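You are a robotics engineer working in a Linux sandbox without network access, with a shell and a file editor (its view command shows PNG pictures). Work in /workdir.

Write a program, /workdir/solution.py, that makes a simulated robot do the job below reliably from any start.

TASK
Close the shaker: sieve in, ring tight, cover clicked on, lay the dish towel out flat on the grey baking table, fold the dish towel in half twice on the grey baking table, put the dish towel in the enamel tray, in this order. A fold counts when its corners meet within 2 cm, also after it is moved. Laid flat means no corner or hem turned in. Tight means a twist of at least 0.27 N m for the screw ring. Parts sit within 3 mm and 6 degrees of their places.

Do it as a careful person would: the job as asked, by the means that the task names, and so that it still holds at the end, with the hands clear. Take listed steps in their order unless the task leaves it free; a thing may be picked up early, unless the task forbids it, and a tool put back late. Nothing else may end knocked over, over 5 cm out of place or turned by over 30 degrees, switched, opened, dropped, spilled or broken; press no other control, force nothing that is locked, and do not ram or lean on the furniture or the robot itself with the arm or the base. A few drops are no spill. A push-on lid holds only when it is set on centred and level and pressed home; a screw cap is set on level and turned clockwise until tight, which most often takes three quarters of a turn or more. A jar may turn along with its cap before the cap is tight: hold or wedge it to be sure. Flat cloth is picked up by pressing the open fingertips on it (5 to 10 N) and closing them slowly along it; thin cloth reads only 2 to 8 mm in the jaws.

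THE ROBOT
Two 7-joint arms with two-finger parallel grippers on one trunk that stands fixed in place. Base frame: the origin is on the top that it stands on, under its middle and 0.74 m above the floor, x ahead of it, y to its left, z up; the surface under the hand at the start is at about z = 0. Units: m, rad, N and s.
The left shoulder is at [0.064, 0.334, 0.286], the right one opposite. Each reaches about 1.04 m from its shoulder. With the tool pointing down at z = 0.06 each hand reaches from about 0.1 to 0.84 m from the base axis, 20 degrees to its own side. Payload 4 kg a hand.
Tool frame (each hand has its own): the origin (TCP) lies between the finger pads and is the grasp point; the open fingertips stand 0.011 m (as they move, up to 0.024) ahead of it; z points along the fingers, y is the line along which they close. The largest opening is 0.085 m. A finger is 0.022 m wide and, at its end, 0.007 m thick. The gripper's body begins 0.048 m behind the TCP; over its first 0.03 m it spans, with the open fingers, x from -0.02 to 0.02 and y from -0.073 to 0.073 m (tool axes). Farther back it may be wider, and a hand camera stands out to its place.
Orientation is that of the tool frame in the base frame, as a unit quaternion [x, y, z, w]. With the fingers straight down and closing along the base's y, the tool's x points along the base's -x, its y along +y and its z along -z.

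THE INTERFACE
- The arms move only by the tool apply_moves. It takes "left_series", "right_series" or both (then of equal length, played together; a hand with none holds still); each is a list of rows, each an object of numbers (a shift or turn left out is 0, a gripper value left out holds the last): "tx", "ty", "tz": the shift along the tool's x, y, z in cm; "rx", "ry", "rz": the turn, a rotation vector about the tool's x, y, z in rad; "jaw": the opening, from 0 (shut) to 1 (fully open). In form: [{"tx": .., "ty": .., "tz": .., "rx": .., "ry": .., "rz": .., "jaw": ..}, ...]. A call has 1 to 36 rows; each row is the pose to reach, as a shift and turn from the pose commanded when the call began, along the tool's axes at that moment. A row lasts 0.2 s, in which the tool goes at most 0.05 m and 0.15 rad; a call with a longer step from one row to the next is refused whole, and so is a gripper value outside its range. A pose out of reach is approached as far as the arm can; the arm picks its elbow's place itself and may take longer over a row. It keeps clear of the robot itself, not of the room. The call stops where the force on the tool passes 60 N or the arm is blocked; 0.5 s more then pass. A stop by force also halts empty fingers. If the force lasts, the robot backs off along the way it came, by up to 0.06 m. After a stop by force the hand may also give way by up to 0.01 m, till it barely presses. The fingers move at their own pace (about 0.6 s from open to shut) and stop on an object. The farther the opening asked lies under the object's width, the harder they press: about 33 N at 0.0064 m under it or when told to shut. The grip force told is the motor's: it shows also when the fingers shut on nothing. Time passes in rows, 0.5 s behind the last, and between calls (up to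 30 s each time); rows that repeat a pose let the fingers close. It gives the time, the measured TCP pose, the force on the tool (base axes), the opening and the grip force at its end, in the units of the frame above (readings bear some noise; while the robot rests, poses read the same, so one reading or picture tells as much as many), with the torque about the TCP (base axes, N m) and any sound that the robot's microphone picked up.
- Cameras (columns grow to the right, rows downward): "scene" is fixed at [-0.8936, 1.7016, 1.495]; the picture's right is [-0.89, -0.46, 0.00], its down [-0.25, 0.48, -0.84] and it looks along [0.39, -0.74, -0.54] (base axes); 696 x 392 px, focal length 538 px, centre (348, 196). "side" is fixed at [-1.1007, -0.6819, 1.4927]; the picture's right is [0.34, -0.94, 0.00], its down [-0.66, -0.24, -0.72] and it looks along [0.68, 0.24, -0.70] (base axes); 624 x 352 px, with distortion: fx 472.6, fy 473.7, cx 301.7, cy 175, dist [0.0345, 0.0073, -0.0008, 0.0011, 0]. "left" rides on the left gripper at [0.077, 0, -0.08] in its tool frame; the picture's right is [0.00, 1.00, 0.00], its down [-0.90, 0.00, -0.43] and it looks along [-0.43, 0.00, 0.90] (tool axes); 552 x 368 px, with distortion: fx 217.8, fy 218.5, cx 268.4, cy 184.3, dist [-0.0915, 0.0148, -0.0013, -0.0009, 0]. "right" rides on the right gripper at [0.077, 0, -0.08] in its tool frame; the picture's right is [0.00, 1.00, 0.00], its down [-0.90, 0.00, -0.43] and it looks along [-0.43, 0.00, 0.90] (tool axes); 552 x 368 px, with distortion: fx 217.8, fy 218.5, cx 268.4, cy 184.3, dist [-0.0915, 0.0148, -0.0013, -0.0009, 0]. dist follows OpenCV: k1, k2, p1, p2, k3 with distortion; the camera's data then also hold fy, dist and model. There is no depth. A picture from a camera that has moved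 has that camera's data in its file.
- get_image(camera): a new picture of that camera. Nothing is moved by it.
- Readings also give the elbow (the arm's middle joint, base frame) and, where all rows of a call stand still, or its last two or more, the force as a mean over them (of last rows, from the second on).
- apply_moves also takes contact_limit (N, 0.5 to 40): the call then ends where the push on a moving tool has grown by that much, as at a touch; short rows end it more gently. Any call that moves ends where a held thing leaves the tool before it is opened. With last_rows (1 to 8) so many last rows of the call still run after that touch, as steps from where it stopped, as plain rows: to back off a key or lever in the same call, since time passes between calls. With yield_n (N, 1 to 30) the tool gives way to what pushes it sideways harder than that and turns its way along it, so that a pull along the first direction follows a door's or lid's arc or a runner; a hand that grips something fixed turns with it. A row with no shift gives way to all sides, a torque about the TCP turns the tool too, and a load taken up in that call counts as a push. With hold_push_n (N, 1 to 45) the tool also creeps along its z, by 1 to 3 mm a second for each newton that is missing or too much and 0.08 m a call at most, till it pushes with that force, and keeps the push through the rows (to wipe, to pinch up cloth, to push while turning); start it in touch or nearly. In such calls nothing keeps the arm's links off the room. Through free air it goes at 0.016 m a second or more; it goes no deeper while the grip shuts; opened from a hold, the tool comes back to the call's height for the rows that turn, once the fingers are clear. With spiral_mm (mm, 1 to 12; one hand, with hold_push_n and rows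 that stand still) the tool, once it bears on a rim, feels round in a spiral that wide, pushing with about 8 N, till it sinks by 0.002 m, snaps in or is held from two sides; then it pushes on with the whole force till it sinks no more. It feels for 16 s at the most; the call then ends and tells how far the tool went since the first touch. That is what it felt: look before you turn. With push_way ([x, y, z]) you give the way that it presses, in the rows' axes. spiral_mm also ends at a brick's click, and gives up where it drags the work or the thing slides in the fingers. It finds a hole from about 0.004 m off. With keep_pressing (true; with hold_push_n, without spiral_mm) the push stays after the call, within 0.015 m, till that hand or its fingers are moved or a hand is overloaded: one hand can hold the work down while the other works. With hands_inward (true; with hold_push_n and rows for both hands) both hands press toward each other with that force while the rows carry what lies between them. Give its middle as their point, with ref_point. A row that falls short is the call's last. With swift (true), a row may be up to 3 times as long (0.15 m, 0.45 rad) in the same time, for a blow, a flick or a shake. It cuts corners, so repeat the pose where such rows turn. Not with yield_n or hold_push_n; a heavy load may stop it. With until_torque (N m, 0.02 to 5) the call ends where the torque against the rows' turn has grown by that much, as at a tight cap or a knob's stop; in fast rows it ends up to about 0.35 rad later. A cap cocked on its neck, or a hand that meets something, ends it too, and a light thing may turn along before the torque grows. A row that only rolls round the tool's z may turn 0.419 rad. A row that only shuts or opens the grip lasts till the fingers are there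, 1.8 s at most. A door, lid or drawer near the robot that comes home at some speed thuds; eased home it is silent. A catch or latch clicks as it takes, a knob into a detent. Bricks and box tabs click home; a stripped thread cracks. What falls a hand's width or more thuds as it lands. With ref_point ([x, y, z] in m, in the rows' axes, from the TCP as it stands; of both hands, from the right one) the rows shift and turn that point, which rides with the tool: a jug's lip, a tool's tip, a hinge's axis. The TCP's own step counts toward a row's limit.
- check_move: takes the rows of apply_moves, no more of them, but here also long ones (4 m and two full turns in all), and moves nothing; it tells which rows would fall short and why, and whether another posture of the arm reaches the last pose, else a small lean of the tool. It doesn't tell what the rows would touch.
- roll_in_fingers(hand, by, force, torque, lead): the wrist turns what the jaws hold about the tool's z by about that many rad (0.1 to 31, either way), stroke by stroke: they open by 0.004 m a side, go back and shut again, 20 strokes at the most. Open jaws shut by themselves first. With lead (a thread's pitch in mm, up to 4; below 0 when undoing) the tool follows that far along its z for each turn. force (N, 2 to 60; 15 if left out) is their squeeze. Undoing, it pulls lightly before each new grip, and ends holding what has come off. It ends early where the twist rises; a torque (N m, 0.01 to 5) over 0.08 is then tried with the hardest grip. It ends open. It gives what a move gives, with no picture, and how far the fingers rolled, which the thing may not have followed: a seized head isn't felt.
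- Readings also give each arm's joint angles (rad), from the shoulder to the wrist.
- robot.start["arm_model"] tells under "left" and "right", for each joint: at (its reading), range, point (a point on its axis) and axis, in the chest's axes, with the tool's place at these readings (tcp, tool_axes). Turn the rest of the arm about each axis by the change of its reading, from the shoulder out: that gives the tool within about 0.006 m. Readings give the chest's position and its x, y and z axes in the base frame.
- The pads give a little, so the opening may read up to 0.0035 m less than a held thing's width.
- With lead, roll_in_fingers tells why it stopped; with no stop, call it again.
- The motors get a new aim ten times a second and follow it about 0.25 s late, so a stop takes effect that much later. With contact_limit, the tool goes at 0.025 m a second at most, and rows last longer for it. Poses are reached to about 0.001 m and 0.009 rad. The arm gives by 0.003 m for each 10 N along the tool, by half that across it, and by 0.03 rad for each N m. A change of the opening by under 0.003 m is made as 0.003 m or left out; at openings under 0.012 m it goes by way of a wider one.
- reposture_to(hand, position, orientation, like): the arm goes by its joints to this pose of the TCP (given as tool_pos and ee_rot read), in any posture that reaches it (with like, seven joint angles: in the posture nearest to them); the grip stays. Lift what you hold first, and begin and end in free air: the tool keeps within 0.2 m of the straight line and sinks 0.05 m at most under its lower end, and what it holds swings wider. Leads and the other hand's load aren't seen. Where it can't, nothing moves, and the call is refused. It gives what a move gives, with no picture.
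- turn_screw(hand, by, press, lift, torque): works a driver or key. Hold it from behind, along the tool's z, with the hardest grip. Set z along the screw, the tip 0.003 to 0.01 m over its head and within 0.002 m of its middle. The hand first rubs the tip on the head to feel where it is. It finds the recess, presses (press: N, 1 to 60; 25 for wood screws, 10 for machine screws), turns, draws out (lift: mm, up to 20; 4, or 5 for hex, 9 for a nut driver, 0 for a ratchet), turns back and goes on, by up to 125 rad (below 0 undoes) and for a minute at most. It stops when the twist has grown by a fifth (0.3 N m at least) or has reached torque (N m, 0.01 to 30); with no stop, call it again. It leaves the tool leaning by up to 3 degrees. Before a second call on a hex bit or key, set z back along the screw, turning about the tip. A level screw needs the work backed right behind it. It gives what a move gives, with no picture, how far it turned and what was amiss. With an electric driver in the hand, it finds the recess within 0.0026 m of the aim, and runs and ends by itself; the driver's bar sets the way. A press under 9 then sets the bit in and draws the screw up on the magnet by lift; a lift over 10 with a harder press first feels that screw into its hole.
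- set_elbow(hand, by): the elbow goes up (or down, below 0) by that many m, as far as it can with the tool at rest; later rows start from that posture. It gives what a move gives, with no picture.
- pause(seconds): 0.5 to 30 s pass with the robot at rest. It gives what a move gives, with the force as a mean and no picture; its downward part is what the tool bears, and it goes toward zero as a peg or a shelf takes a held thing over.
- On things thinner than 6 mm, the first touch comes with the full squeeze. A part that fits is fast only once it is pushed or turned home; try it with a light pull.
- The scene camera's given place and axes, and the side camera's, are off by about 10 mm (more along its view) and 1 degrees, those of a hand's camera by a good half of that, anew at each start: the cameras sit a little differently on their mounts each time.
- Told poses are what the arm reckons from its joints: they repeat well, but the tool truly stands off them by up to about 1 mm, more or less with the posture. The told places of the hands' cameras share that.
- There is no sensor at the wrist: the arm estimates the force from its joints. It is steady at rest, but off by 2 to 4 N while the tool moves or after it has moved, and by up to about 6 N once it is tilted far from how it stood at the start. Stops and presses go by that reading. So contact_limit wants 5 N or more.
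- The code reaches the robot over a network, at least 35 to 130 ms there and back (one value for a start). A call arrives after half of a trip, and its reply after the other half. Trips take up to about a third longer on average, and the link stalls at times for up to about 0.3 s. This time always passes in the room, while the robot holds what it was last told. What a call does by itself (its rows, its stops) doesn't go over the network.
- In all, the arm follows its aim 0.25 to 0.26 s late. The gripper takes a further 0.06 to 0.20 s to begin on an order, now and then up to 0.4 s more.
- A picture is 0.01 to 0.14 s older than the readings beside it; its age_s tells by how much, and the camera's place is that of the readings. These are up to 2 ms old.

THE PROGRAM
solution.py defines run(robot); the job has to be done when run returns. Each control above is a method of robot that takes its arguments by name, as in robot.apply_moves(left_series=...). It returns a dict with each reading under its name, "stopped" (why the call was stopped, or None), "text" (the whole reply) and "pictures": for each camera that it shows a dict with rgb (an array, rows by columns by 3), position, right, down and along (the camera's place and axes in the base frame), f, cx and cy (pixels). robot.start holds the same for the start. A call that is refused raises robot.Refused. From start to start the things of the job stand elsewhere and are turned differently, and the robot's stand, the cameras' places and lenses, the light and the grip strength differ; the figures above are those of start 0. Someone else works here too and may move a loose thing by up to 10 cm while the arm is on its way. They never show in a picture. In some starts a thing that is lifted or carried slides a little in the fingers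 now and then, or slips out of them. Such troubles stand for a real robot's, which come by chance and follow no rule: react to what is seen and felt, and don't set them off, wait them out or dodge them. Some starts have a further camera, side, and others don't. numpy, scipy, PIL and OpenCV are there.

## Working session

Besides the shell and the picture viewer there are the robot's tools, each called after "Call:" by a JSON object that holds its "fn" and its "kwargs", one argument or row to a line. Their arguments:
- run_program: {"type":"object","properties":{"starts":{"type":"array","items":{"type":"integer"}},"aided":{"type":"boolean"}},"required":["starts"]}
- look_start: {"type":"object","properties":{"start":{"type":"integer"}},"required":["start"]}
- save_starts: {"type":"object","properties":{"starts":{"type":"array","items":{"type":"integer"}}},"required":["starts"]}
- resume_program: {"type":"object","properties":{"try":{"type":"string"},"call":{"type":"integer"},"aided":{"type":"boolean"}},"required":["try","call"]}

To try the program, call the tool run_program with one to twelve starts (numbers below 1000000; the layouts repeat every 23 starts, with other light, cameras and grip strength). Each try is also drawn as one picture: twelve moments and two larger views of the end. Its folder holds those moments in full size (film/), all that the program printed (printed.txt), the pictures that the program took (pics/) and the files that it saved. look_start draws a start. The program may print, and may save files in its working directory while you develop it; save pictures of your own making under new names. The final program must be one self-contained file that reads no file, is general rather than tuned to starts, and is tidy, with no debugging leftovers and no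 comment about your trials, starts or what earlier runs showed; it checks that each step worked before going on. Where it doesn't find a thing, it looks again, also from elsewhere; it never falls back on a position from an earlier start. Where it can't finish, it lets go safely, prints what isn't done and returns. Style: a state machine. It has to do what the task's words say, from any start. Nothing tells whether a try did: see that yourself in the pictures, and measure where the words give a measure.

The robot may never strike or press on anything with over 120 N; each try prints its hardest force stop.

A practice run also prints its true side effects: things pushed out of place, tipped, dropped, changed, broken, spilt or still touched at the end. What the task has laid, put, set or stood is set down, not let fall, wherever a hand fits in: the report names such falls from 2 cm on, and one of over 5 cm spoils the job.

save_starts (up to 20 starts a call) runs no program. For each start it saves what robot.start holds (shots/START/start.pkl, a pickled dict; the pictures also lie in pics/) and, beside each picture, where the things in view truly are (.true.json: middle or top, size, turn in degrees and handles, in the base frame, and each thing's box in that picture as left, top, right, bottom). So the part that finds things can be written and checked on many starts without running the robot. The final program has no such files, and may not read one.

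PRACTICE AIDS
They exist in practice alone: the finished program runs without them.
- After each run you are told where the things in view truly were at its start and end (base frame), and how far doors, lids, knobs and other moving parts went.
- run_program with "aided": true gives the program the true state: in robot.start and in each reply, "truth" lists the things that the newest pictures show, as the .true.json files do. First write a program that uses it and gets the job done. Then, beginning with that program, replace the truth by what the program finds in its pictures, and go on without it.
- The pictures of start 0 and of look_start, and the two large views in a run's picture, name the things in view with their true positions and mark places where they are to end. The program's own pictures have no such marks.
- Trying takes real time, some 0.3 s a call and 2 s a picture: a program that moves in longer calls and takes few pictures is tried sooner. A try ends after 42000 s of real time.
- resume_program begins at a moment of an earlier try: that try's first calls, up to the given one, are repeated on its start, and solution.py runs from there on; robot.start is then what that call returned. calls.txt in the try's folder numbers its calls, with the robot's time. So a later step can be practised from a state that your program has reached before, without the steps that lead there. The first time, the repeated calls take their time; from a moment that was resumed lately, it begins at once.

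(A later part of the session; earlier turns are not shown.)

```bash
cd /workdir; for s in 4 8 9; do echo == $s; grep -E "STATE|FAILED|RAISED|RECT|GAPS survey|^first|^tail|^spread" runs/068_start$s/log.txt | cut -c1-170; done
```

```text
== 4
STATE look round call 0 t 0.0
STATE sieve call 24 t 36.2
STATE ring call 54 t 90.0
STATE cover call 93 t 189.3
STATE turn to towel call 129 t 239.1
STATE untangle call 132 t 258.4
GAPS survey (267 -345 1) (157 -230 1) (82 -209 13) (257 -311 41) 01:159 32:204 03:53 12:78 02:229 13:134 0.16
first right [0.3002, -0.3137, 0.0] [0.2722, -0.3397, 0.0] [-0.2226, -0.9749, -0.0] 1.4494
GAPS survey (467 -368 34) (500 -64 1) (549 105 1) (491 -269 1) 01:307 32:378 03:107 12:175 02:481 13:205 0.33
tail [0.548, 0.1, 0.0] 1.6145 length 0.5063
GAPS survey (394 -124 1) (345 105 1) (471 381 21) (424 -42 3) 01:234 32:425 03:87 12:304 02:511 13:166 0.35
tail [0.385, -0.136, 0.0] 1.6558 length 0.5407
STATE inspect call 180 t 341.0
GAPS survey (555 -307 12) (567 -79 1) (609 207 1) (653 -210 1) 01:228 32:419 03:138 12:289 02:516 13:156 0.25
STATE untangle call 183 t 343.3
GAPS survey (472 -394 1) (460 66 2) (412 120 2) (459 -126 1) 01:460 32:250 03:268 12:72 02:517 13:192 0.31
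tail [0.413, 0.112, 0.0] 1.659 length 0.5151
GAPS survey (398 -163 6) (382 192 2) (470 391 18) (529 -35 6) 01:355 32:430 03:183 12:218 02:558 13:270 0.31
tail [0.393, -0.157, 0.0] 1.7965 length 0.5641
STATE inspect call 219 t 409.3
GAPS survey (614 -299 2) (350 91 1) (601 299 1) (399 -102 12) 01:470 32:449 03:291 12:325 02:598 13:199 0.62
STATE spread call 222 t 411.5
spread 1.0 {'left': 1.0451666923950444, 'right': -2.6001202945675335}
STATE inspect call 238 t 445.0
GAPS survey (688 -239 1) (652 217 11) (338 245 1) (359 -235 12) 01:457 32:480 03:329 12:315 02:597 13:538 0.99
RECT [[684, -242], [680, 244], [336, 238], [353, -241]] sides [487, 343, 480, 331] bulge 6 skew 8 blunt [6, 22, 4, 9]
STATE inspect corners call 242 t 450.7
STATE wipe call 242 t 450.7
STATE inspect call 249 t 461.6
GAPS survey (688 -239 1) (671 234 22) (338 245 1) (359 -235 12) 01:473 32:480 03:329 12:333 02:597 13:563 0.99
RECT [[683, -242], [681, 244], [337, 238], [352, -241]] sides [487, 344, 480, 331] bulge 6 skew 6 blunt [5, 9, 4, 9]
STATE inspect corners call 253 t 467.4
GAPS survey (688 -239 1) (671 234 22) (338 245 1) (359 -235 12) 01:473 32:480 03:329 12:333 02:597 13:563 0.99
GAPS survey (688 -239 1) (671 234 22) (338 245 1) (359 -235 12) 01:473 32:480 03:329 12:333 02:597 13:563 0.99
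RAISED [21, 34, 2, 16]
STATE spread call 256 t 470.0
spread -1.0 {'left': -1.5809736330656485, 'right': 1.5712991148405555}
STATE inspect call 271 t 492.8
GAPS survey (318 -231 14) (322 237 1) (655 257 1) (639 -216 1) 01:468 32:473 03:321 12:333 02:593 13:552 0.99
RECT [[656, -229], [656, 254], [321, 242], [324, -241]] sides [483, 335, 483, 332] bulge 5 skew 18 blunt [13, 2, 12, 5]
STATE inspect corners call 275 t 500.1
STATE wipe call 275 t 500.1
STATE inspect call 282 t 511.6
GAPS survey (318 -231 14) (322 237 1) (655 257 1) (640 -218 1) 01:468 32:475 03:322 12:333 02:593 13:555 0.99
RECT [[657, -232], [656, 254], [319, 242], [321, -239]] sides [486, 337, 481, 336] bulge 5 skew 14 blunt [14, 3, 12, 4]
STATE inspect corners call 286 t 517.6
STATE spread call 286 t 517.6
spread 1.0 {'left': 1.5513360486328018, 'right': -1.5832291131209804}
STATE inspect call 300 t 542.9
GAPS survey (674 -239 1) (657 226 16) (335 261 1) (343 -221 12) 01:465 32:482 03:331 12:324 02:604 13:546 0.98
RECT [[668, -238], [673, 248], [334, 256], [335, -225]] sides [486, 340, 482, 333] bulge 5 skew 15 blunt [1, 19, 4, 8]
STATE inspect corners call 304 t 546.3
STATE wipe call 304 t 546.3
STATE inspect call 311 t 557.4
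GAPS survey (674 -239 1) (669 238 20) (335 261 1) (343 -221 12) 01:477 32:482 03:331 12:335 02:604 13:563 0.98
RECT [[669, -237], [675, 249], [333, 256], [335, -225]] sides [486, 342, 482, 334] bulge 4 skew 13 blunt [2, 9, 4, 9]
STATE inspect corners call 315 t 563.1
GAPS survey (674 -239 1) (669 238 20) (335 261 1) (343 -221 12) 01:477 32:482 03:331 12:335 02:604 13:563 0.98
GAPS survey (674 -239 1) (669 238 20) (335 261 1) (343 -221 12) 01:477 32:482 03:331 12:335 02:604 13:563 0.98
RAISED [4, 26, 1, 17]
STATE spread call 318 t 565.8
spread -1.0 {'left': -1.553238393012275, 'right': 1.595014801859211}
STATE inspect call 333 t 588.0
GAPS survey (322 -235 11) (320 231 2) (647 264 1) (645 -213 1) 01:466 32:477 03:323 12:328 02:595 13:550 0.99
RECT [[662, -226], [649, 262], [311, 241], [326, -239]] sides [488, 339, 480, 336] bulge 5 skew 11 blunt [14, 4, 18, 4]
STATE inspect corners call 336 t 591.5
STATE wipe call 336 t 591.5
STATE inspect call 349 t 611.2
GAPS survey (322 -235 11) (309 244 1) (647 264 1) (645 -213 1) 01:479 32:477 03:323 12:338 02:595 13:567 1.0
RECT [[662, -226], [649, 261], [309, 241], [326, -240]] sides [487, 340, 481, 336] bulge 5 skew 10 blunt [14, 3, 4, 4]
STATE inspect corners call 353 t 617.3
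STATE spread call 353 t 617.3
spread 1.0 {'left': 1.5239881471700336, 'right': -1.6094015561760733}
STATE inspect call 367 t 643.0
GAPS survey (681 -239 1) (645 224 14) (323 244 1) (348 -238 11) 01:464 32:482 03:333 12:322 02:601 13:549 0.99
RECT [[673, -241], [662, 245], [320, 239], [340, -244]] sides [486, 341, 484, 333] bulge 5 skew 10 blunt [4, 16, 4, 9]
STATE inspect corners call 371 t 647.0
STATE wipe call 371 t 647.0
STATE inspect call 378 t 658.9
GAPS survey (681 -239 1) (657 237 22) (325 246 1) (348 -238 11) 01:477 32:484 03:333 12:332 02:601 13:566 0.99
RECT [[674, -241], [664, 246], [322, 240], [341, -244]] sides [487, 342, 485, 333] bulge 5 skew 9 blunt [4, 7, 5, 9]
STATE inspect corners call 382 t 664.6
GAPS survey (681 -239 1) (657 237 22) (325 246 1) (348 -238 11) 01:477 32:484 03:333 12:332 02:601 13:566 0.99
GAPS survey (681 -239 1) (657 237 22) (325 246 1) (348 -238 11) 01:477 32:484 03:333 12:332 02:601 13:566 0.99
RAISED [6, 30, 3, 16]
STATE spread call 385 t 667.3
spread -1.0 {'left': -1.5897383959417517, 'right': 1.5555747093187886}
STATE inspect call 400 t 694.1
GAPS survey (317 -237 4) (317 236 1) (647 259 1) (641 -215 1) 01:473 32:474 03:324 12:330 02:595 13:555 0.99
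RECT [[657, -228], [649, 258], [311, 244], [324, -241]] sides [485, 338, 485, 334] bulge 5 skew 10 blunt [13, 4, 16, 6]
STATE inspect corners call 405 t 705.2
STATE wipe call 405 t 705.2
STATE inspect call 418 t 723.9
GAPS survey (317 -237 4) (307 245 1) (647 259 1) (641 -214 1) 01:482 32:473 03:324 12:340 02:595 13:567 1.0
RECT [[658, -228], [649, 257], [311, 244], [325, -241]] sides [485, 339, 485, 334] bulge 5 skew 8 blunt [14, 4, 5, 5]
STATE inspect corners call 422 t 729.8
STATE spread call 422 t 729.8
spread 1.0 {'left': 1.536663435871258, 'right': -1.6044265041436025}
STATE inspect call 436 t 755.6
GAPS survey (683 -243 1) (649 225 14) (328 241 1) (354 -241 12) 01:469 32:482 03:329 12:321 02:600 13:551 1.0
RECT [[678, -243], [668, 244], [326, 237], [347, -248]] sides [487, 343, 485, 331] bulge 6 skew 7 blunt [3, 16, 5, 10]
STATE inspect corners call 440 t 759.0
STATE wipe call 440 t 759.0
STATE inspect call 447 t 770.0
GAPS survey (683 -243 1) (663 237 23) (331 243 1) (354 -240 12) 01:480 32:483 03:329 12:332 02:600 13:568 1.0
RECT [[680, -242], [672, 245], [328, 239], [347, -248]] sides [487, 344, 487, 333] bulge 5 skew 4 blunt [4, 8, 5, 10]
STATE inspect corners call 451 t 775.9
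GAPS survey (683 -243 1) (663 237 23) (331 243 1) (354 -240 12) 01:480 32:483 03:329 12:332 02:600 13:568 1.0
GAPS survey (683 -243 1) (663 237 23) (331 243 1) (354 -240 12) 01:480 32:483 03:329 12:332 02:600 13:568 1.0
RAISED [5, 28, 3, 18]
STATE spread call 454 t 778.4
spread -1.0 {'left': -1.5885183353531387, 'right': 1.5539506407370514}
STATE inspect call 469 t 805.3
GAPS survey (319 -233 11) (323 239 1) (652 260 1) (642 -216 1) 01:472 32:476 03:323 12:329 02:595 13:555 0.99
RECT [[659, -229], [654, 257], [313, 247], [323, -238]] sides [487, 341, 485, 336] bulge 5 skew 6 blunt [14, 3, 20, 5]
STATE inspect corners call 472 t 808.1
STATE wipe call 472 t 808.1
STATE inspect call 485 t 827.0
GAPS survey (310 -221 9) (302 261 1) (640 275 1) (633 -202 1) 01:482 32:477 03:323 12:338 02:595 13:569 1.0
RECT [[650, -216], [641, 272], [300, 261], [316, -226]] sides [488, 342, 487, 334] bulge 5 skew 4 blunt [14, 3, 8, 5]
STATE inspect corners call 489 t 833.0
STATE spread call 489 t 833.0
spread 1.0 {'left': 1.5369281433496003, 'right': -1.6038337147031143}
STATE inspect call 503 t 859.5
GAPS survey (671 -245 1) (646 223 14) (329 247 1) (345 -235 12) 01:468 32:482 03:326 12:318 02:599 13:548 0.99
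RECT [[671, -247], [671, 242], [327, 242], [338, -241]] sides [489, 344, 483, 333] bulge 5 skew 11 blunt [6, 19, 4, 9]
STATE inspect corners call 507 t 862.7
STATE wipe call 507 t 862.7
STATE inspect call 514 t 873.9
GAPS survey (673 -244 1) (665 237 23) (334 251 1) (345 -233 12) 01:481 32:484 03:328 12:332 02:599 13:568 0.99
RECT [[673, -245], [676, 246], [333, 246], [337, -240]] sides [491, 343, 486, 336] bulge 5 skew 5 blunt [7, 9, 4, 9]
STATE inspect corners call 518 t 879.7
GAPS survey (673 -244 1) (665 237 23) (334 251 1) (345 -233 12) 01:481 32:484 03:328 12:332 02:599 13:568 0.99
GAPS survey (673 -244 1) (665 237 23) (334 251 1) (345 -233 12) 01:481 32:484 03:328 12:332 02:599 13:568 0.99
RAISED [6, 30, 4, 14]
STATE spread call 521 t 882.4
spread -1.0 {'left': -1.5679912469145096, 'right': 1.581465210317658}
STATE inspect call 536 t 909.2
GAPS survey (325 -229 18) (320 237 1) (650 262 1) (645 -215 1) 01:466 32:477 03:320 12:330 02:589 13:556 0.99
RECT [[661, -228], [651, 260], [314, 244], [326, -239]] sides [489, 338, 483, 336] bulge 5 skew 10 blunt [13, 4, 15, 5]
STATE inspect corners call 540 t 915.6
STATE wipe call 540 t 915.6
STATE inspect call 553 t 934.6
GAPS survey (325 -229 18) (309 245 1) (650 262 1) (645 -215 1) 01:474 32:477 03:320 12:341 02:589 13:569 0.99
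RECT [[662, -229], [652, 260], [313, 244], [326, -239]] sides [489, 339, 483, 336] bulge 7 skew 7 blunt [14, 4, 4, 4]
STATE inspect corners call 557 t 940.5
STATE spread call 557 t 940.5
spread 1.0 {'left': 1.5344231504377834, 'right': -1.5977494268118608}
STATE inspect call 571 t 966.2
GAPS survey (675 -245 1) (647 224 13) (327 249 1) (346 -234 12) 01:469 32:483 03:329 12:321 02:604 13:548 0.98
RECT [[669, -241], [668, 244], [326, 244], [336, -238]] sides [485, 342, 482, 333] bulge 5 skew 9 blunt [0, 16, 4, 9]
STATE inspect corners call 576 t 973.4
== 8
STATE look round call 0 t 0.0
STATE sieve call 24 t 37.7
STATE ring call 60 t 96.1
STATE cover call 95 t 197.2
STATE turn to towel call 160 t 286.6
STATE untangle call 163 t 305.9
GAPS survey (254 -334 1) (147 -233 1) (30 -201 27) (237 -292 55) 01:147 32:227 03:70 12:124 02:261 13:120 0.2
first right [0.2737, -0.3137, 0.0] [0.2617, -0.3287, 0.0] [-0.1392, -0.9903, -0.0] 1.4477
GAPS survey (420 -404 1) (536 -22 3) (443 121 1) (382 -194 1) 01:399 32:320 03:213 12:170 02:525 13:230 0.36
tail [0.441, 0.116, 0.0] 1.6394 length 0.515
GAPS survey (434 -182 8) (437 249 2) (467 398 24) (449 56 1) 01:431 32:343 03:238 12:153 02:581 13:193 0.37
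tail [0.428, -0.17, 0.0] 1.6646 length 0.5703
STATE inspect call 210 t 385.0
GAPS survey (619 -308 11) (390 97 1) (613 293 4) (349 -110 1) 01:465 32:481 03:334 12:296 02:601 13:211 0.6
STATE spread call 213 t 387.3
spread 1.0 {'left': 1.3424637296590172, 'right': -2.7699102039906895}
STATE inspect call 229 t 422.8
GAPS survey (656 -253 11) (662 206 17) (339 252 1) (331 -236 1) 01:459 32:488 03:325 12:326 02:596 13:552 0.97
RECT [[659, -241], [678, 227], [338, 250], [328, -236]] sides [469, 340, 486, 330] bulge 6 skew 6 blunt [0, 19, 4, 6]
STATE inspect corners call 233 t 428.6
STATE wipe call 233 t 428.6
STATE inspect call 240 t 440.1
GAPS survey (656 -252 11) (673 219 20) (340 252 1) (331 -236 1) 01:471 32:488 03:325 12:335 02:594 13:569 0.97
RECT [[658, -241], [679, 229], [339, 249], [329, -237]] sides [471, 341, 486, 330] bulge 5 skew 2 blunt [1, 9, 3, 6]
STATE inspect corners call 244 t 446.2
GAPS survey (656 -252 11) (673 219 20) (340 252 1) (331 -236 1) 01:471 32:488 03:325 12:335 02:594 13:569 0.97
GAPS survey (656 -252 11) (673 219 20) (340 252 1) (331 -236 1) 01:471 32:488 03:325 12:335 02:594 13:569 0.97
RAISED [6, 17, 0, 4]
RECT [[663, -243], [681, 227], [339, 250], [332, -236]] sides [471, 343, 486, 331] bulge 9 skew 10 blunt [4, 9, 4, 3]
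STATE spread call 247 t 449.0
spread -1.0 {'left': -1.519547446624932, 'right': 1.5996902459875004}
STATE inspect call 262 t 474.4
GAPS survey (312 -240 2) (325 235 1) (655 250 1) (645 -239 11) 01:475 32:489 03:333 12:330 02:598 13:571 0.98
RECT [[647, -241], [656, 248], [317, 244], [310, -241]] sides [489, 339, 485, 337] bulge 5 skew 13 blunt [3, 3, 16, 6]
STATE inspect corners call 265 t 477.2
STATE wipe call 265 t 477.2
STATE inspect call 271 t 485.3
GAPS survey (312 -240 2) (316 242 1) (655 250 1) (645 -239 11) 01:482 32:489 03:333 12:339 02:598 13:582 0.99
RECT [[647, -242], [657, 248], [317, 244], [310, -239]] sides [490, 339, 483, 337] bulge 5 skew 10 blunt [3, 3, 5, 6]
STATE inspect corners call 274 t 487.8
GAPS survey (312 -240 2) (316 242 1) (655 250 1) (645 -239 11) 01:482 32:489 03:333 12:339 02:598 13:582 0.99
GAPS survey (312 -240 2) (316 242 1) (655 250 1) (645 -239 11) 01:482 32:489 03:333 12:339 02:598 13:582 0.99
RAISED [12, 2, 13, 3]
RECT [[649, -241], [654, 248], [317, 247], [310, -239]] sides [489, 337, 485, 339] bulge 6 skew 7 blunt [3, 2, 8, 6]
STATE first fold call 277 t 490.6
STATE inspect half call 290 t 515.2
GAPS survey (282 -99 9) (288 -96 8) (629 -100 1) (620 -99 13) 01:6 32:15 03:338 12:341 02:347 13:332 0.51
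RECT [[281, -98], [631, -107], [631, 141], [288, 144]] sides [350, 248, 343, 242] bulge 8 skew 1 blunt [6, 7, 1, 2]
STATE second fold call 294 t 519.5
FAILED second fold the fingers did not get the right layers
STATE inspect half call 303 t 537.9
GAPS survey (305 -91 10) (309 -87 8) (615 -92 1) (602 -92 13) 01:6 32:17 03:297 12:306 02:310 13:293 0.43
RECT [[303, -89], [617, -93], [598, 148], [324, 150]] sides [314, 243, 274, 240] bulge 12 skew 1 blunt [7, 4, 2, 2]
FAILED inspect half the corners do not meet
STATE inspect call 308 t 546.6
GAPS survey (305 -91 10) (309 -87 8) (615 -92 1) (602 -92 13) 01:6 32:17 03:297 12:306 02:310 13:293 0.43
RECT [[299, -96], [619, -99], [602, 136], [323, 137]] sides [320, 236, 279, 234] bulge 8 skew 3 blunt [14, 10, 2, 0]
STATE untangle call 311 t 548.0
GAPS survey (504 26 1) (500 44 8) (436 301 1) (467 312 1) 01:19 32:32 03:288 12:264 02:283 13:270 0.31
tail [0.506, 0.034, 0.0] 1.731 length 0.368
GAPS survey (470 -382 18) (476 -26 8) (492 148 1) (528 -104 1) 01:356 32:254 03:284 12:174 02:530 13:94 0.41
tail [0.505, 0.148, 0.0] 1.1929 length 0.5479
STATE inspect call 347 t 623.3
GAPS survey (606 -297 7) (384 109 1) (605 284 22) (398 -116 1) 01:462 32:450 03:275 12:282 02:581 13:225 0.55
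STATE spread call 350 t 625.6
spread 1.0 {'left': 0.874253164641396, 'right': -2.3884008381353103}
STATE inspect call 366 t 658.7
GAPS survey (675 -227 20) (649 224 14) (335 244 20) (366 -223 1) 01:451 32:468 03:309 12:314 02:580 13:529 0.97
RECT [[681, -235], [666, 241], [326, 245], [351, -239]] sides [477, 340, 484, 330] bulge 7 skew 22 blunt [4, 15, 6, 14]
STATE inspect corners call 370 t 664.6
< truncated lines 226-264 >
... 03:329 12:333 02:597 13:568 0.99
RECT [[648, -223], [641, 271], [305, 260], [311, -223]] sides [494, 337, 483, 337] bulge 5 skew 2 blunt [13, 3, 8, 2]
STATE inspect corners call 474 t 817.8
STATE spread call 474 t 817.8
spread 1.0 {'left': 1.548908305566643, 'right': -1.576711664493577}
STATE inspect call 489 t 850.1
GAPS survey (666 -233 16) (644 228 15) (328 250 3) (340 -230 1) 01:461 32:480 03:326 12:316 02:589 13:549 0.99
RECT [[666, -234], [668, 247], [327, 250], [333, -242]] sides [482, 341, 492, 333] bulge 10 skew 1 blunt [1, 18, 4, 13]
STATE inspect corners call 494 t 859.7
STATE wipe call 494 t 859.7
STATE inspect call 507 t 879.1
GAPS survey (656 -252 14) (655 227 20) (321 238 4) (320 -247 1) 01:479 32:485 03:336 12:334 02:593 13:580 0.99
RECT [[655, -254], [663, 232], [322, 239], [317, -254]] sides [486, 341, 493, 338] bulge 5 skew 2 blunt [0, 8, 5, 10]
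STATE inspect corners call 511 t 885.4
GAPS survey (656 -252 14) (655 227 20) (321 238 4) (320 -247 1) 01:479 32:485 03:336 12:334 02:593 13:580 0.99
GAPS survey (656 -252 14) (655 227 20) (321 238 4) (320 -247 1) 01:479 32:485 03:336 12:334 02:593 13:580 0.99
RAISED [3, 25, 9, 10]
RECT [[663, -254], [663, 233], [322, 239], [314, -253]] sides [487, 340, 491, 348] bulge 10 skew 2 blunt [8, 8, 5, 11]
STATE first fold call 514 t 888.2
STATE inspect half call 527 t 908.2
GAPS survey (609 -95 23) (622 -90 1) (278 -87 1) (276 -76 1) 01:26 32:11 03:334 12:344 02:331 13:346 0.48
RECT [[269, -88], [621, -98], [622, 135], [277, 139]] sides [352, 233, 345, 227] bulge 8 skew 0 blunt [12, 7, 7, 4]
STATE second fold call 531 t 912.7
FAILED second fold the fingers did not get the right layers
STATE inspect half call 540 t 930.6
GAPS survey (597 -90 22) (614 -82 1) (286 -78 1) (284 -67 1) 01:28 32:11 03:314 12:328 02:311 13:330 0.44
RECT [[279, -80], [613, -92], [598, 140], [306, 151]] sides [334, 233, 292, 233] bulge 22 skew 3 blunt [11, 10, 5, 6]
FAILED inspect half the corners do not meet
STATE inspect call 545 t 939.5
GAPS survey (597 -90 22) (614 -82 1) (286 -78 1) (284 -67 1) 01:28 32:11 03:314 12:328 02:311 13:330 0.44
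RECT [[279, -83], [618, -98], [605, 123], [299, 129]] sides [339, 221, 306, 213] bulge 13 skew 6 blunt [11, 17, 4, 3]
STATE untangle call 548 t 940.9
GAPS survey (587 45 1) (539 73 24) (385 228 3) (394 219 8) 01:60 32:13 03:259 12:219 02:272 13:206 0.31
tail [0.584, 0.05, 0.0] 1.812 length 0.3692
GAPS survey (471 -388 16) (384 -20 1) (551 109 6) (451 -159 1) 01:378 32:286 03:230 12:211 02:503 13:154 0.43
tail [0.553, 0.098, 0.0] 1.642 length 0.5034
STATE inspect call 584 t 1015.2
GAPS survey (587 -297 21) (391 98 1) (616 294 16) (409 -110 1) 01:441 32:454 03:258 12:298 02:591 13:208 0.59
STATE untangle call 587 t 1017.6
GAPS survey (478 -127 20) (399 129 1) (470 393 53) (573 -17 15) 01:268 32:424 03:145 12:278 02:521 13:227 0.39
tail [0.478, -0.113, 0.0] 1.7363 length 0.5149
GAPS survey (454 -368 29) (450 -12 12) (552 161 1) (517 -210 1) 01:356 32:372 03:172 12:201 02:538 13:209 0.51
tail [0.567, 0.157, 0.0] 1.4734 length 0.565
STATE inspect call 624 t 1092.4
GAPS survey (615 -294 19) (390 101 1) (609 293 7) (447 -93 1) 01:454 32:418 03:262 12:291 02:587 13:202 0.58
STATE spread call 627 t 1094.7
spread 1.0 {'left': 0.8983518457192954, 'right': -2.440897758382742}
STATE inspect call 643 t 1124.0
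== 9
STATE look round call 0 t 0.0
STATE sieve call 24 t 37.7
STATE ring call 41 t 71.0
STATE cover call 97 t 204.0
STATE turn to towel call 134 t 256.5
STATE untangle call 137 t 276.2
GAPS survey (292 -253 1) (152 -182 1) (53 -187 1) (256 -223 39) 01:156 32:209 03:60 12:99 02:247 13:118 0.14
first right [0.3161, -0.2018, 0.0] [0.3261, -0.2068, 0.0] [0.9845, 0.1755, -0.0] 1.7378
GAPS survey (479 -401 1) (511 21 1) (410 36 1) (456 -142 4) 01:423 32:183 03:260 12:102 02:442 13:172 0.34
tail [0.333, 0.023, 0.0] 1.3319 length 0.4457
GAPS survey (596 -103 1) (459 246 1) (449 378 15) (469 -11 1) 01:374 32:389 03:156 12:133 02:503 13:257 0.43
tail [0.587, -0.101, 0.0] 1.8117 length 0.5156
STATE inspect call 177 t 348.7
GAPS survey (598 -305 1) (540 86 1) (586 275 3) (331 -148 1) 01:395 32:493 03:309 12:194 02:580 13:313 0.63
STATE spread call 180 t 351.0
spread 1.0 {'left': 2.1874106293122395, 'right': -1.1052354074241748}
STATE inspect call 195 t 378.8
GAPS survey (339 -250 11) (328 229 1) (661 248 1) (662 -229 11) 01:479 32:477 03:323 12:333 02:593 13:566 0.98
RECT [[670, -239], [661, 251], [327, 224], [332, -252]] sides [490, 335, 477, 338] bulge 5 skew 26 blunt [7, 7, 5, 11]
STATE inspect corners call 200 t 388.6
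GAPS survey (339 -250 11) (328 229 1) (661 248 1) (662 -229 11) 01:479 32:477 03:323 12:333 02:593 13:566 0.98
GAPS survey (339 -250 11) (328 229 1) (661 248 1) (662 -229 11) 01:479 32:477 03:323 12:333 02:593 13:566 0.98
RAISED [11, 10, 4, 4]
RECT [[673, -235], [661, 251], [331, 225], [332, -248]] sides [486, 332, 473, 341] bulge 6 skew 25 blunt [9, 6, 2, 8]
STATE spread call 203 t 391.3
spread -1.0 {'left': -1.619568484863325, 'right': 1.5422354143507482}
STATE inspect call 218 t 413.9
GAPS survey (654 -253 1) (656 234 1) (323 241 11) (326 -240 4) 01:487 32:481 03:328 12:333 02:594 13:577 0.97
RECT [[662, -252], [660, 231], [319, 240], [322, -245]] sides [484, 341, 484, 339] bulge 4 skew 16 blunt [12, 6, 5, 8]
STATE inspect corners call 221 t 416.9
STATE wipe call 221 t 416.9
STATE inspect call 228 t 428.3
GAPS survey (656 -254 1) (656 234 1) (322 241 10) (326 -240 4) 01:488 32:481 03:330 12:334 02:597 13:577 0.97
RECT [[662, -254], [661, 231], [321, 240], [322, -244]] sides [485, 341, 484, 339] bulge 5 skew 15 blunt [12, 7, 4, 8]
STATE inspect corners call 232 t 434.1
GAPS survey (656 -254 1) (656 234 1) (322 241 10) (326 -240 4) 01:488 32:481 03:330 12:334 02:597 13:577 0.97
GAPS survey (656 -254 1) (656 234 1) (322 241 10) (326 -240 4) 01:488 32:481 03:330 12:334 02:597 13:577 0.97
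RAISED [4, 1, 11, 21]
STATE spread call 235 t 436.9
spread 1.0 {'left': 1.5813436426239917, 'right': -1.55837700857718}
STATE inspect call 249 t 463.0
GAPS survey (330 -252 6) (335 234 1) (670 240 1) (661 -237 13) 01:486 32:477 03:331 12:335 02:598 13:572 0.98
RECT [[669, -245], [675, 239], [334, 231], [325, -252]] sides [483, 341, 484, 345] bulge 6 skew 22 blunt [6, 6, 5, 12]
STATE inspect corners call 253 t 466.4
GAPS survey (330 -252 6) (335 234 1) (670 240 1) (661 -237 13) 01:486 32:477 03:331 12:335 02:598 13:572 0.98
GAPS survey (330 -252 6) (335 234 1) (670 240 1) (661 -237 13) 01:486 32:477 03:331 12:335 02:598 13:572 0.98
RAISED [17, 24, 0, 1]
STATE spread call 256 t 469.1
spread -1.0 {'left': -1.5750454105371516, 'right': 1.5660963979776064}
STATE inspect call 271 t 491.8
GAPS survey (657 -255 1) (661 230 2) (325 242 4) (331 -237 14) 01:485 32:479 03:326 12:336 02:597 13:571 0.99
RECT [[661, -254], [666, 227], [322, 242], [320, -247]] sides [481, 344, 489, 341] bulge 5 skew 15 blunt [10, 6, 7, 15]
STATE inspect corners call 275 t 499.2
STATE wipe call 275 t 499.2
STATE inspect call 281 t 507.2
GAPS survey (657 -255 1) (661 230 2) (325 242 4) (319 -248 7) 01:485 32:490 03:338 12:336 02:597 13:587 0.99
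RECT [[661, -254], [666, 227], [322, 242], [322, -247]] sides [481, 344, 488, 339] bulge 5 skew 16 blunt [10, 5, 7, 1]
STATE inspect corners call 284 t 509.6
GAPS survey (657 -255 1) (661 230 2) (325 242 4) (319 -248 7) 01:485 32:490 03:338 12:336 02:597 13:587 0.99
GAPS survey (657 -255 1) (661 230 2) (325 242 4) (319 -248 7) 01:485 32:490 03:338 12:336 02:597 13:587 0.99
RAISED [4, 0, 7, 12]
RECT [[659, -251], [665, 228], [324, 242], [317, -248]] sides [478, 341, 489, 342] bulge 4 skew 7 blunt [7, 5, 5, 3]
STATE first fold call 287 t 512.5
STATE inspect half call 300 t 532.6
GAPS survey (620 -102 1) (609 -98 1) (273 -89 1) (281 -96 10) 01:11 32:13 03:339 12:336 02:347 13:328 0.52
RECT [[273, -94], [623, -99], [627, 142], [285, 143]] sides [350, 241, 342, 238] bulge 6 skew 10 blunt [5, 7, 2, 4]
STATE second fold call 304 t 537.0
FAILED second fold the fingers did not get the right layers
STATE inspect half call 313 t 559.3
GAPS survey (596 -101 2) (598 -95 1) (286 -89 1) (307 -96 9) 01:6 32:23 03:289 12:312 02:310 13:291 0.46
RECT [[285, -91], [599, -97], [607, 142], [298, 144]] sides [314, 239, 308, 236] bulge 7 skew 12 blunt [6, 5, 2, 4]
FAILED inspect half the corners do not meet
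STATE inspect call 318 t 568.0
GAPS survey (596 -101 2) (598 -95 1) (286 -89 1) (307 -96 9) 01:6 32:23 03:289 12:312 02:310 13:291 0.46
RECT [[280, -90], [602, -99], [611, 140], [294, 144]] sides [322, 239, 317, 235] bulge 7 skew 11 blunt [9, 9, 3, 6]
STATE untangle call 321 t 569.4
GAPS survey (449 216 1) (407 207 3) (507 18 1) (497 27 11) 01:43 32:16 03:195 12:213 02:206 13:201 0.32
tail [0.507, 0.019, 0.0] 1.9094 length 0.3845
GAPS survey (476 -158 4) (400 -146 21) (468 -386 17) (469 -393 37) 01:78 32:21 03:237 12:249 02:228 13:256 0.32
tail [0.511, -0.039, 0.0] 1.6219 length 0.3628
GAPS survey (478 214 7) (475 251 1) (546 46 1) (552 37 1) 01:37 32:10 03:191 12:216 02:181 13:227 0.32
tail [0.548, 0.036, 0.0] 2.0109 length 0.3706
GAPS survey (471 -135 1) (367 21 2) (479 9 1) (469 -396 24) 01:187 32:405 03:262 12:112 02:144 13:429 0.45
tail [0.405, 0.074, 0.0] 2.0053 length 0.4785
STATE inspect call 381 t 692.1
GAPS survey (410 -16 4) (542 270 6) (346 158 6) (626 -126 1) 01:314 32:398 03:242 12:225 02:185 13:404 0.46
STATE spread call 384 t 694.6
spread 1.0 {'left': 0.8800608348652927, 'right': -2.9115804506093204}
STATE inspect call 400 t 726.0
GAPS survey (370 -262 4) (324 220 1) (654 245 1) (690 -228 10) 01:484 32:474 03:321 12:330 02:581 13:578 0.96
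RECT [[694, -230], [659, 244], [319, 220], [376, -258]] sides [476, 341, 482, 319] bulge 13 skew 10 blunt [5, 6, 11, 1]
STATE spread call 404 t 731.7
spread 1.0 {'left': 1.4676911941792508, 'right': -1.877993929500013}
STATE inspect call 419 t 759.5
GAPS survey (673 -240 1) (647 224 13) (337 251 5) (341 -237 2) 01:464 32:488 03:332 12:311 02:594 13:553 0.99
RECT [[673, -237], [674, 248], [335, 248], [336, -241]] sides [485, 338, 489, 337] bulge 6 skew 4 blunt [4, 20, 4, 9]
STATE inspect corners call 424 t 769.9
STATE wipe call 424 t 769.9
STATE inspect call 431 t 781.2
GAPS survey (675 -237 1) (673 247 23) (341 256 5) (343 -231 2) 01:484 32:487 03:332 12:332 02:595 13:581 1.0
RECT [[676, -234], [681, 253], [340, 253], [338, -235]] sides [488, 341, 488, 338] bulge 6 skew 5 blunt [6, 6, 4, 10]
STATE inspect corners call 435 t 787.4
GAPS survey (675 -237 1) (673 247 23) (341 256 5) (343 -231 2) 01:484 32:487 03:332 12:332 02:595 13:581 1.0
GAPS survey (675 -237 1) (673 247 23) (341 256 5) (343 -231 2) 01:484 32:487 03:332 12:332 02:595 13:581 1.0
RAISED [4, 27, 6, 18]
STATE spread call 438 t 790.1
spread -1.0 {'left': -1.5652036136148315, 'right': 1.5754083060138715}
STATE inspect call 453 t 819.6
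GAPS survey (327 -236 16) (326 248 1) (666 241 1) (658 -248 10) 01:484 32:489 03:331 12:340 02:585 13:596 0.99
RECT [[662, -252], [673, 240], [330, 238], [327, -243]] sides [493, 343, 482, 336] bulge 6 skew 2 blunt [7, 7, 1, 5]
STATE inspect corners call 456 t 822.3
GAPS survey (327 -236 16) (326 248 1) (666 241 1) (658 -248 10) 01:484 32:489 03:331 12:340 02:585 13:596 0.99
GAPS survey (327 -236 16) (326 248 1) (666 241 1) (658 -248 10) 01:484 32:489 03:331 12:340 02:585 13:596 0.99
RAISED [8, 5, 3, 12]
RECT [[665, -252], [669, 240], [331, 242], [320, -241]] sides [492, 338, 483, 345] bulge 10 skew 2 blunt [8, 4, 1, 9]
STATE first fold call 459 t 825.1
FAILED first fold stopped in row 4 (left hand): the held thing left the tool; the commanded pose is now the measured one
STATE inspect call 473 t 852.9
GAPS survey (293 -199 3) (313 -158 1) (459 85 1) (619 -231 9) 01:45 32:354 03:327 12:283 02:328 13:314 0.5
RECT [[577, -420], [657, -47], [449, 90], [309, -205]] sides [382, 249, 327, 344] bulge 88 skew 144 blunt [156, 4, 15, 4]
STATE untangle call 476 t 856.5
GAPS survey (468 -381 21) (539 -77 6) (512 161 1) (462 -94 15) 01:312 32:260 03:287 12:239 02:544 13:79 0.4
tail [0.512, 0.155, 0.0] 1.8013 length 0.5551
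STATE inspect call 500 t 902.6
GAPS survey (654 -269 12) (414 91 1) (596 276 7) (393 -114 1) 01:432 32:439 03:303 12:259 02:548 13:206 0.53
STATE spread call 504 t 909.3
spread 1.0 {'left': 1.1996714932157397, 'right': -3.018050217842399}
STATE inspect call 520 t 940.1
GAPS survey (664 -245 5) (653 209 16) (345 246 14) (351 -232 1) 01:454 32:478 03:313 12:310 02:585 13:534 0.95
RECT [[674, -232], [678, 234], [342, 244], [341, -240]] sides [467, 336, 484, 332] bulge 8 skew 1 blunt [2, 21, 3, 17]
STATE inspect corners call 524 t 945.8
STATE wipe call 524 t 945.8
STATE inspect call 537 t 964.8
GAPS survey (668 -247 8) (677 231 21) (347 249 13) (342 -238 3) 01:478 32:487 03:326 12:330 02:590 13:576 0.96
RECT [[675, -238], [683, 236], [343, 248], [341, -242]] sides [475, 340, 490, 334] bulge 7 skew 1 blunt [3, 5, 4, 7]
STATE inspect corners call 541 t 970.9
GAPS survey (668 -247 8) (677 231 21) (347 249 13) (342 -238 3) 01:478 32:487 03:326 12:330 02:590 13:576 0.96
GAPS survey (668 -247 8) (677 231 21) (347 249 13) (342 -238 3) 01:478 32:487 03:326 12:330 02:590 13:576 0.96
RAISED [11, 23, 13, 4]
RECT [[681, -231], [687, 237], [344, 249], [339, -235]] sides [469, 343, 484, 342] bulge 9 skew 0 blunt [3, 8, 4, 5]
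STATE spread call 544 t 973.5
spread -1.0 {'left': -1.5454331138397168, 'right': 1.57399765528546}
STATE inspect call 559 t 997.5
GAPS survey (322 -247 16) (329 243 1) (667 234 1) (646 -251 1) 01:490 32:485 03:324 12:338 02:592 13:586 0.98
RECT [[652, -254], [672, 230], [332, 235], [317, -250]] sides [484, 340, 486, 335] bulge 6 skew 14 blunt [9, 4, 0, 7]
STATE inspect corners call 563 t 1005.5
GAPS survey (322 -247 16) (329 243 1) (667 234 1) (646 -251 1) 01:490 32:485 03:324 12:338 02:592 13:586 0.98
GAPS survey (322 -247 16) (329 243 1) (667 234 1) (646 -251 1) 01:490 32:485 03:324 12:338 02:592 13:586 0.98
RAISED [0, 9, 0, 11]
RECT [[656, -251], [673, 231], [333, 238], [314, -248]] sides [482, 340, 487, 342] bulge 6 skew 13 blunt [12, 5, 1, 9]
STATE first fold call 566 t 1008.2
STATE inspect half call 579 t 1029.5
GAPS survey (281 -95 17) (280 -97 3) (622 -91 10) (612 -98 8) 01:14 32:12 03:331 12:342 02:341 13:332 0.5
RECT [[272, -96], [624, -95], [624, 126], [282, 142]] sides [352, 221, 342, 238] bulge 7 skew 1 blunt [8, 6, 4, 2]
FAILED inspect half the corners do not meet
STATE inspect call 584 t 1035.8
GAPS survey (281 -95 17) (280 -97 3) (622 -91 10) (612 -98 8) 01:14 32:12 03:331 12:342 02:341 13:332 0.5
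RECT [[275, -102], [625, -97], [628, 127], [282, 137]] sides [350, 224, 346, 239] bulge 5 skew 5 blunt [8, 8, 8, 1]
STATE untangle call 587 t 1037.1
GAPS survey (413 383 8) (450 172 1) (524 -78 7) (533 126 1) 01:214 32:204 03:283 12:260 02:474 13:94 0.34
tail [0.518, -0.078, 0.0] 1.4288 length 0.4789
GAPS survey (544 121 9) (327 -134 8) (471 -400 29) (476 -22 1) 01:334 32:379 03:158 12:303 02:526 13:186 0.4
tail [0.539, 0.118, 0.0] 1.8068 length 0.5238
STATE inspect call 623 t 1115.6
```

```bash
cd /workdir; ls runs/068_start8 | grep -v "^p[0-9]"; for s in 8 9; do awk '/STATE second fold/{f=1} /STATE inspect half/{f=0} f' runs/068_start$s/log.txt | cut -c1-200; done; echo; awk '/STATE first fold call 459/{f=1} /STATE inspect call/{f=0} f' runs/068_start9/log.txt | cut -c1-200
```

```text
calls.txt
film
film.png
log.txt
pics
printed.txt
solution.py
STATE second fold call 294 t 519.5
295 apply t=523.6(8) l [0.4749, 0.1528, 0.2797] F[-0.5, 0.9, -0.1] w0.0692 g0
296 apply t=527.2(8) l [0.4606, 0.1235, 0.0811] F[-2.2, -0.9, 1.1] w0.0692 g0 r [0.4624, -0.0838, 0.0819] F[-0.1, -0.5, 1.7] w0.0692 g0
297 apply t=528.3(4) l [0.4601, 0.1242, 0.0211] F[-1.0, -1.0, 1.0] w0.0692 g0 r [0.461, -0.0845, 0.0214] F[-0.3, -0.6, 0.2] w0.0692 g0
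298 apply t=532.6(53) l [0.462, 0.1227, 0.0263] F[-1.9, -1.5, 9.8] w0.0039 g34 r [0.4612, -0.0829, 0.0268] F[-1.8, -0.1, 10.3] w0.0120 g33
GAPS shut (312 -92 11) (315 -89 9) (608 -95 1) (594 -95 13) 01:4 32:18 03:282 12:293 02:296 13:279 0.42
301 apply t=535.3(29) l [0.4622, 0.1225, 0.027] F[-2.0, -1.4, -0.2] w0.0501 g0 r [0.461, -0.0827, 0.0277] F[-1.1, -1.4, 0.1] w0.0501 g0
302 apply t=536.5(5) l [0.4606, 0.1246, 0.0814] F[-0.3, -0.1, 0.0] w0.0501 g0 r [0.4604, -0.0839, 0.0824] F[0.2, -0.2, 0.5] w0.0501 g0
FAILED second fold the fingers did not get the right layers
303 apply t=537.9(4) l [0.4613, 0.1242, 0.0893] F[0.5, -0.5, 0.2] w0.0400 g0 r [0.4608, -0.0843, 0.0897] F[-0.3, -0.1, -0.6] w0.0400 g0
STATE second fold call 531 t 912.7
532 apply t=916.8(6) l [0.4707, 0.1488, 0.2805] F[-0.9, 0.2, 0.8] w0.0692 g0
533 apply t=920.2(6) l [0.4498, 0.1169, 0.0819] F[-1.2, -0.7, 0.3] w0.0692 g0 r [0.4494, -0.0766, 0.0803] F[-1.3, -0.4, 1.3] w0.0692 g0
534 apply t=921.2(4) l [0.4501, 0.1168, 0.021] F[-1.4, 0.4, 1.0] w0.0692 g0 r [0.4498, -0.0778, 0.0218] F[-2.3, 0.9, 1.6] w0.0692 g0
535 apply t=925.8(47) l [0.4518, 0.1151, 0.0267] F[-4.0, -0.5, 12.2] w0.0036 g35 r [0.4506, -0.0761, 0.0272] F[-1.3, -0.2, 8.6] w0.0120 g33
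GAPS shut (582 -94 22) (599 -86 1) (302 -83 1) (300 -72 1) 01:28 32:11 03:283 12:297 02:281 13:299 0.4
538 apply t=928.2(22) l [0.4517, 0.1151, 0.0265] F[-1.2, 0.1, -0.3] w0.0501 g0 r [0.4508, -0.076, 0.0265] F[-0.4, -0.7, 1.1] w0.0501 g0
539 apply t=929.2(6) l [0.4506, 0.1169, 0.0815] F[0.0, 0.4, -1.8] w0.0501 g0 r [0.4496, -0.0781, 0.0832] F[-0.4, -0.7, 0.6] w0.0501 g0
FAILED second fold the fingers did not get the right layers
540 apply t=930.6(2) l [0.4508, 0.1166, 0.0893] F[-0.5, -2.8, -0.5] w0.0400 g0 r [0.4503, -0.0781, 0.0897] F[0.1, -0.2, -0.6] w0.0400 g0
STATE second fold call 304 t 537.0
305 apply t=541.0(11) l [0.4732, 0.1533, 0.2808] F[-1.1, -0.1, 0.0] w0.0692 g0
306 apply t=544.5(8) l [0.4555, 0.1258, 0.0808] F[-2.9, -1.2, 1.4] w0.0692 g0 r [0.4538, -0.0834, 0.0812] F[0.0, 0.0, -0.2] w0.0692 g0
307 apply t=545.5(6) l [0.4569, 0.1252, 0.0215] F[-1.1, -0.5, 1.6] w0.0692 g0 r [0.4533, -0.0838, 0.0212] F[-0.3, 0.7, -0.3] w0.0692 g0
308 apply t=554.2(129) l [0.457, 0.1242, 0.0266] F[-3.3, -2.8, 10.6] w0.0104 g38 r [0.4529, -0.0817, 0.0271] F[-2.4, 1.4, 9.6] w0.0044 g10
GAPS shut (588 -101 2) (589 -96 1) (300 -90 1) (322 -97 10) 01:5 32:24 03:266 12:289 02:288 13:267 0.43
311 apply t=556.8(25) l [0.4571, 0.1234, 0.0271] F[-1.8, -1.2, -0.2] w0.0500 g0 r [0.4528, -0.0815, 0.0276] F[-1.8, 0.8, 0.5] w0.0496 g0
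312 apply t=558.0(7) l [0.4564, 0.1264, 0.0823] F[-2.4, -0.6, 0.8] w0.0500 g0 r [0.4534, -0.0831, 0.0821] F[-0.6, 0.4, -0.6] w0.0496 g0
FAILED second fold the fingers did not get the right layers
313 apply t=559.3(3) l [0.4562, 0.1261, 0.0901] F[-1.2, -1.2, -0.5] w0.0401 g0 r [0.4528, -0.0835, 0.0893] F[0.0, 0.1, -0.5] w0.0395 g0

STATE first fold call 459 t 825.1
460 apply t=829.4(6) l [0.5997, -0.0054, 0.0842] F[-1.5, 1.0, 1.0] w0.0456 g0 r [0.3544, -0.0029, 0.0836] F[-0.9, 0.4, -0.1] w0.0464 g0
461 apply t=830.5(1) l [0.6459, -0.0056, 0.086] F[-2.0, -1.0, 0.0] w0.0456 g0 r [0.3526, -0.0024, 0.0856] F[-0.7, -0.3, 0.1] w0.0464 g0
462 apply t=831.6(3) l [0.6461, -0.0055, 0.0266] F[-3.0, 0.8, 0.6] w0.0456 g0 r [0.3529, -0.0031, 0.0251] F[-1.1, 0.5, 0.6] w0.0464 g0
463 apply t=839.1(51) l [0.6501, -0.0092, 0.0276] F[-3.1, -1.4, 9.5] w0.0051 g4 r [0.3551, -0.001, 0.0272] F[1.3, 0.3, 8.2] w0.0025 g40
GAPS shut (332 -221 14) (334 226 1) (675 218 1) (664 -228 10) 01:447 32:446 03:332 12:341 02:557 13:561 0.91
466 apply t=840.7(9) l [0.6491, -0.0068, 0.1218] F[-3.2, 1.3, -1.1] w0.0000 g32 r [0.3538, -0.0016, 0.1258] F[-0.7, 0.4, 0.0] w0.0021 g40
    | stopped in row 4 (left hand): the held thing left the tool; the commanded pose is now the measured one
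FAILED first fold stopped in row 4 (left hand): the held thing left the tool; the commanded pose is now the measured one
467 apply t=841.9(8) l [0.6495, -0.0071, 0.1214] F[-2.8, 1.8, -1.1] w0.0401 g0 r [0.3538, -0.0016, 0.1258] F[-0.8, 0.8, -0.3] w0.0021 g40
468 apply t=843.0(6) l [0.5997, -0.0065, 0.1226] F[-1.3, 0.7, 0.2] w0.0401 g0
469 apply t=846.8(28) l [0.4704, 0.4504, 0.2492] F[-1.8, -1.0, -0.1] w0.0851 g0
470 apply t=849.2(22) r [0.4697, -0.2803, 0.0903] F[-1.1, 1.5, 0.5] w0.0021 g40
471 apply t=850.3(9) r [0.4702, -0.2797, 0.0391] F[-0.5, 0.5, 0.5] w0.0021 g40
472 apply t=851.7(11) r [0.4701, -0.2798, 0.0401] F[-0.8, 0.6, -1.1] w0.0401 g0
473 apply t=852.9(6) r [0.4703, -0.2791, 0.1] F[-0.4, 0.3, 0.0] w0.0401 g0
```

```bash
cd /workdir; ls runs | tr '\n' ' '; echo; ls dev; grep -l "STATE second fold" runs/*/log.txt | while read f; do echo $f; awk '/STATE second fold/{f=1} /GAPS shut/{if(f)print prev2; f=0} /apply/{prev2=$0}' $f | cut -c1-200; done
```

```text
003_start0 004_start0 005_start0 005_start10 005_start2 005_start7 006_start0 006_start2 007_start0 007_start2 008_start0 009_start0 010_start0 011_start0 012_start0 013_start0 014_start0 015_start0 016_start0 017_start0 018_start0 019_start0 020_start0 021_start0 022_start0 023_start0 024_start0 025_start0 026_start0 027_start0 028_start11 028_start13 028_start16 028_start20 028_start21 028_start4 028_start8 028_start9 029_start16 029_start8 030_start8 031_start0 032_start0 033_start3 033_start6 034_start3 034_start6 035_start3 035_start6 036_start0 037_start0 038_start0 039_start0 040_start0 041_start0 042_start0 043_start0 044_start0 045_start0 046_start0 047_start3 047_start6 048_start3 048_start6 049_start3 049_start6 050_start3 051_start3 052_start3 053_start3 054_start3 055_start3 056_start3 057_start3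 057_start6 058_start6 059_start6 060_start6 061_start6 062_start6 063_start6 064_start6 065_start6 066_start6 067_start4 067_start8 067_start9 068_start4 068_start8 068_start9 
build.py
dry.py
e_sight_air.py
f_towel_air.py
f_towel_v1.py
fold_head.py
fold_tail.py
g.sh
geo.py
hooks.py
l.sh
last.sh
lib0.py
lib1.py
lib2.py
mont.py
off.py
state_3.pkl
state_6.pkl
sum.sh
t.py
t1.py
t_const.py
t_parts.py
t_parts2.py
t_plan.py
t_tips.py
top.py
tow.py
x.sh
runs/058_start6/log.txt
89 apply t=472.5(54) l [0.4516, 0.2557, 0.0258] F[-1.1, -3.4, 10.7] w0.0052 g28 r [0.4509, 0.0488, 0.0267] F[0.6, 0.3, 9.4] w0.0044 g42
runs/060_start6/log.txt
42 apply t=501.1(23) l [0.4491, 0.1254, 0.0256] F[-1.2, -4.9, 9.9] w0.0041 g25 r [0.4457, -0.082, 0.0267] F[0.5, 1.8, 9.4] w0.0044 g25
runs/064_start6/log.txt
54 apply t=496.8(31) l [0.4556, 0.1269, 0.0258] F[1.5, -1.9, 10.3] w0.0041 g29 r [0.4514, -0.0805, 0.0269] F[1.5, 1.7, 8.4] w0.0044 g25
runs/068_start8/log.txt
298 apply t=532.6(53) l [0.462, 0.1227, 0.0263] F[-1.9, -1.5, 9.8] w0.0039 g34 r [0.4612, -0.0829, 0.0268] F[-1.8, -0.1, 10.3] w0.0120 g33
535 apply t=925.8(47) l [0.4518, 0.1151, 0.0267] F[-4.0, -0.5, 12.2] w0.0036 g35 r [0.4506, -0.0761, 0.0272] F[-1.3, -0.2, 8.6] w0.0120 g33
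runs/068_start9/log.txt
308 apply t=554.2(129) l [0.457, 0.1242, 0.0266] F[-3.3, -2.8, 10.6] w0.0104 g38 r [0.4529, -0.0817, 0.0271] F[-2.4, 1.4, 9.6] w0.0044 g10
```

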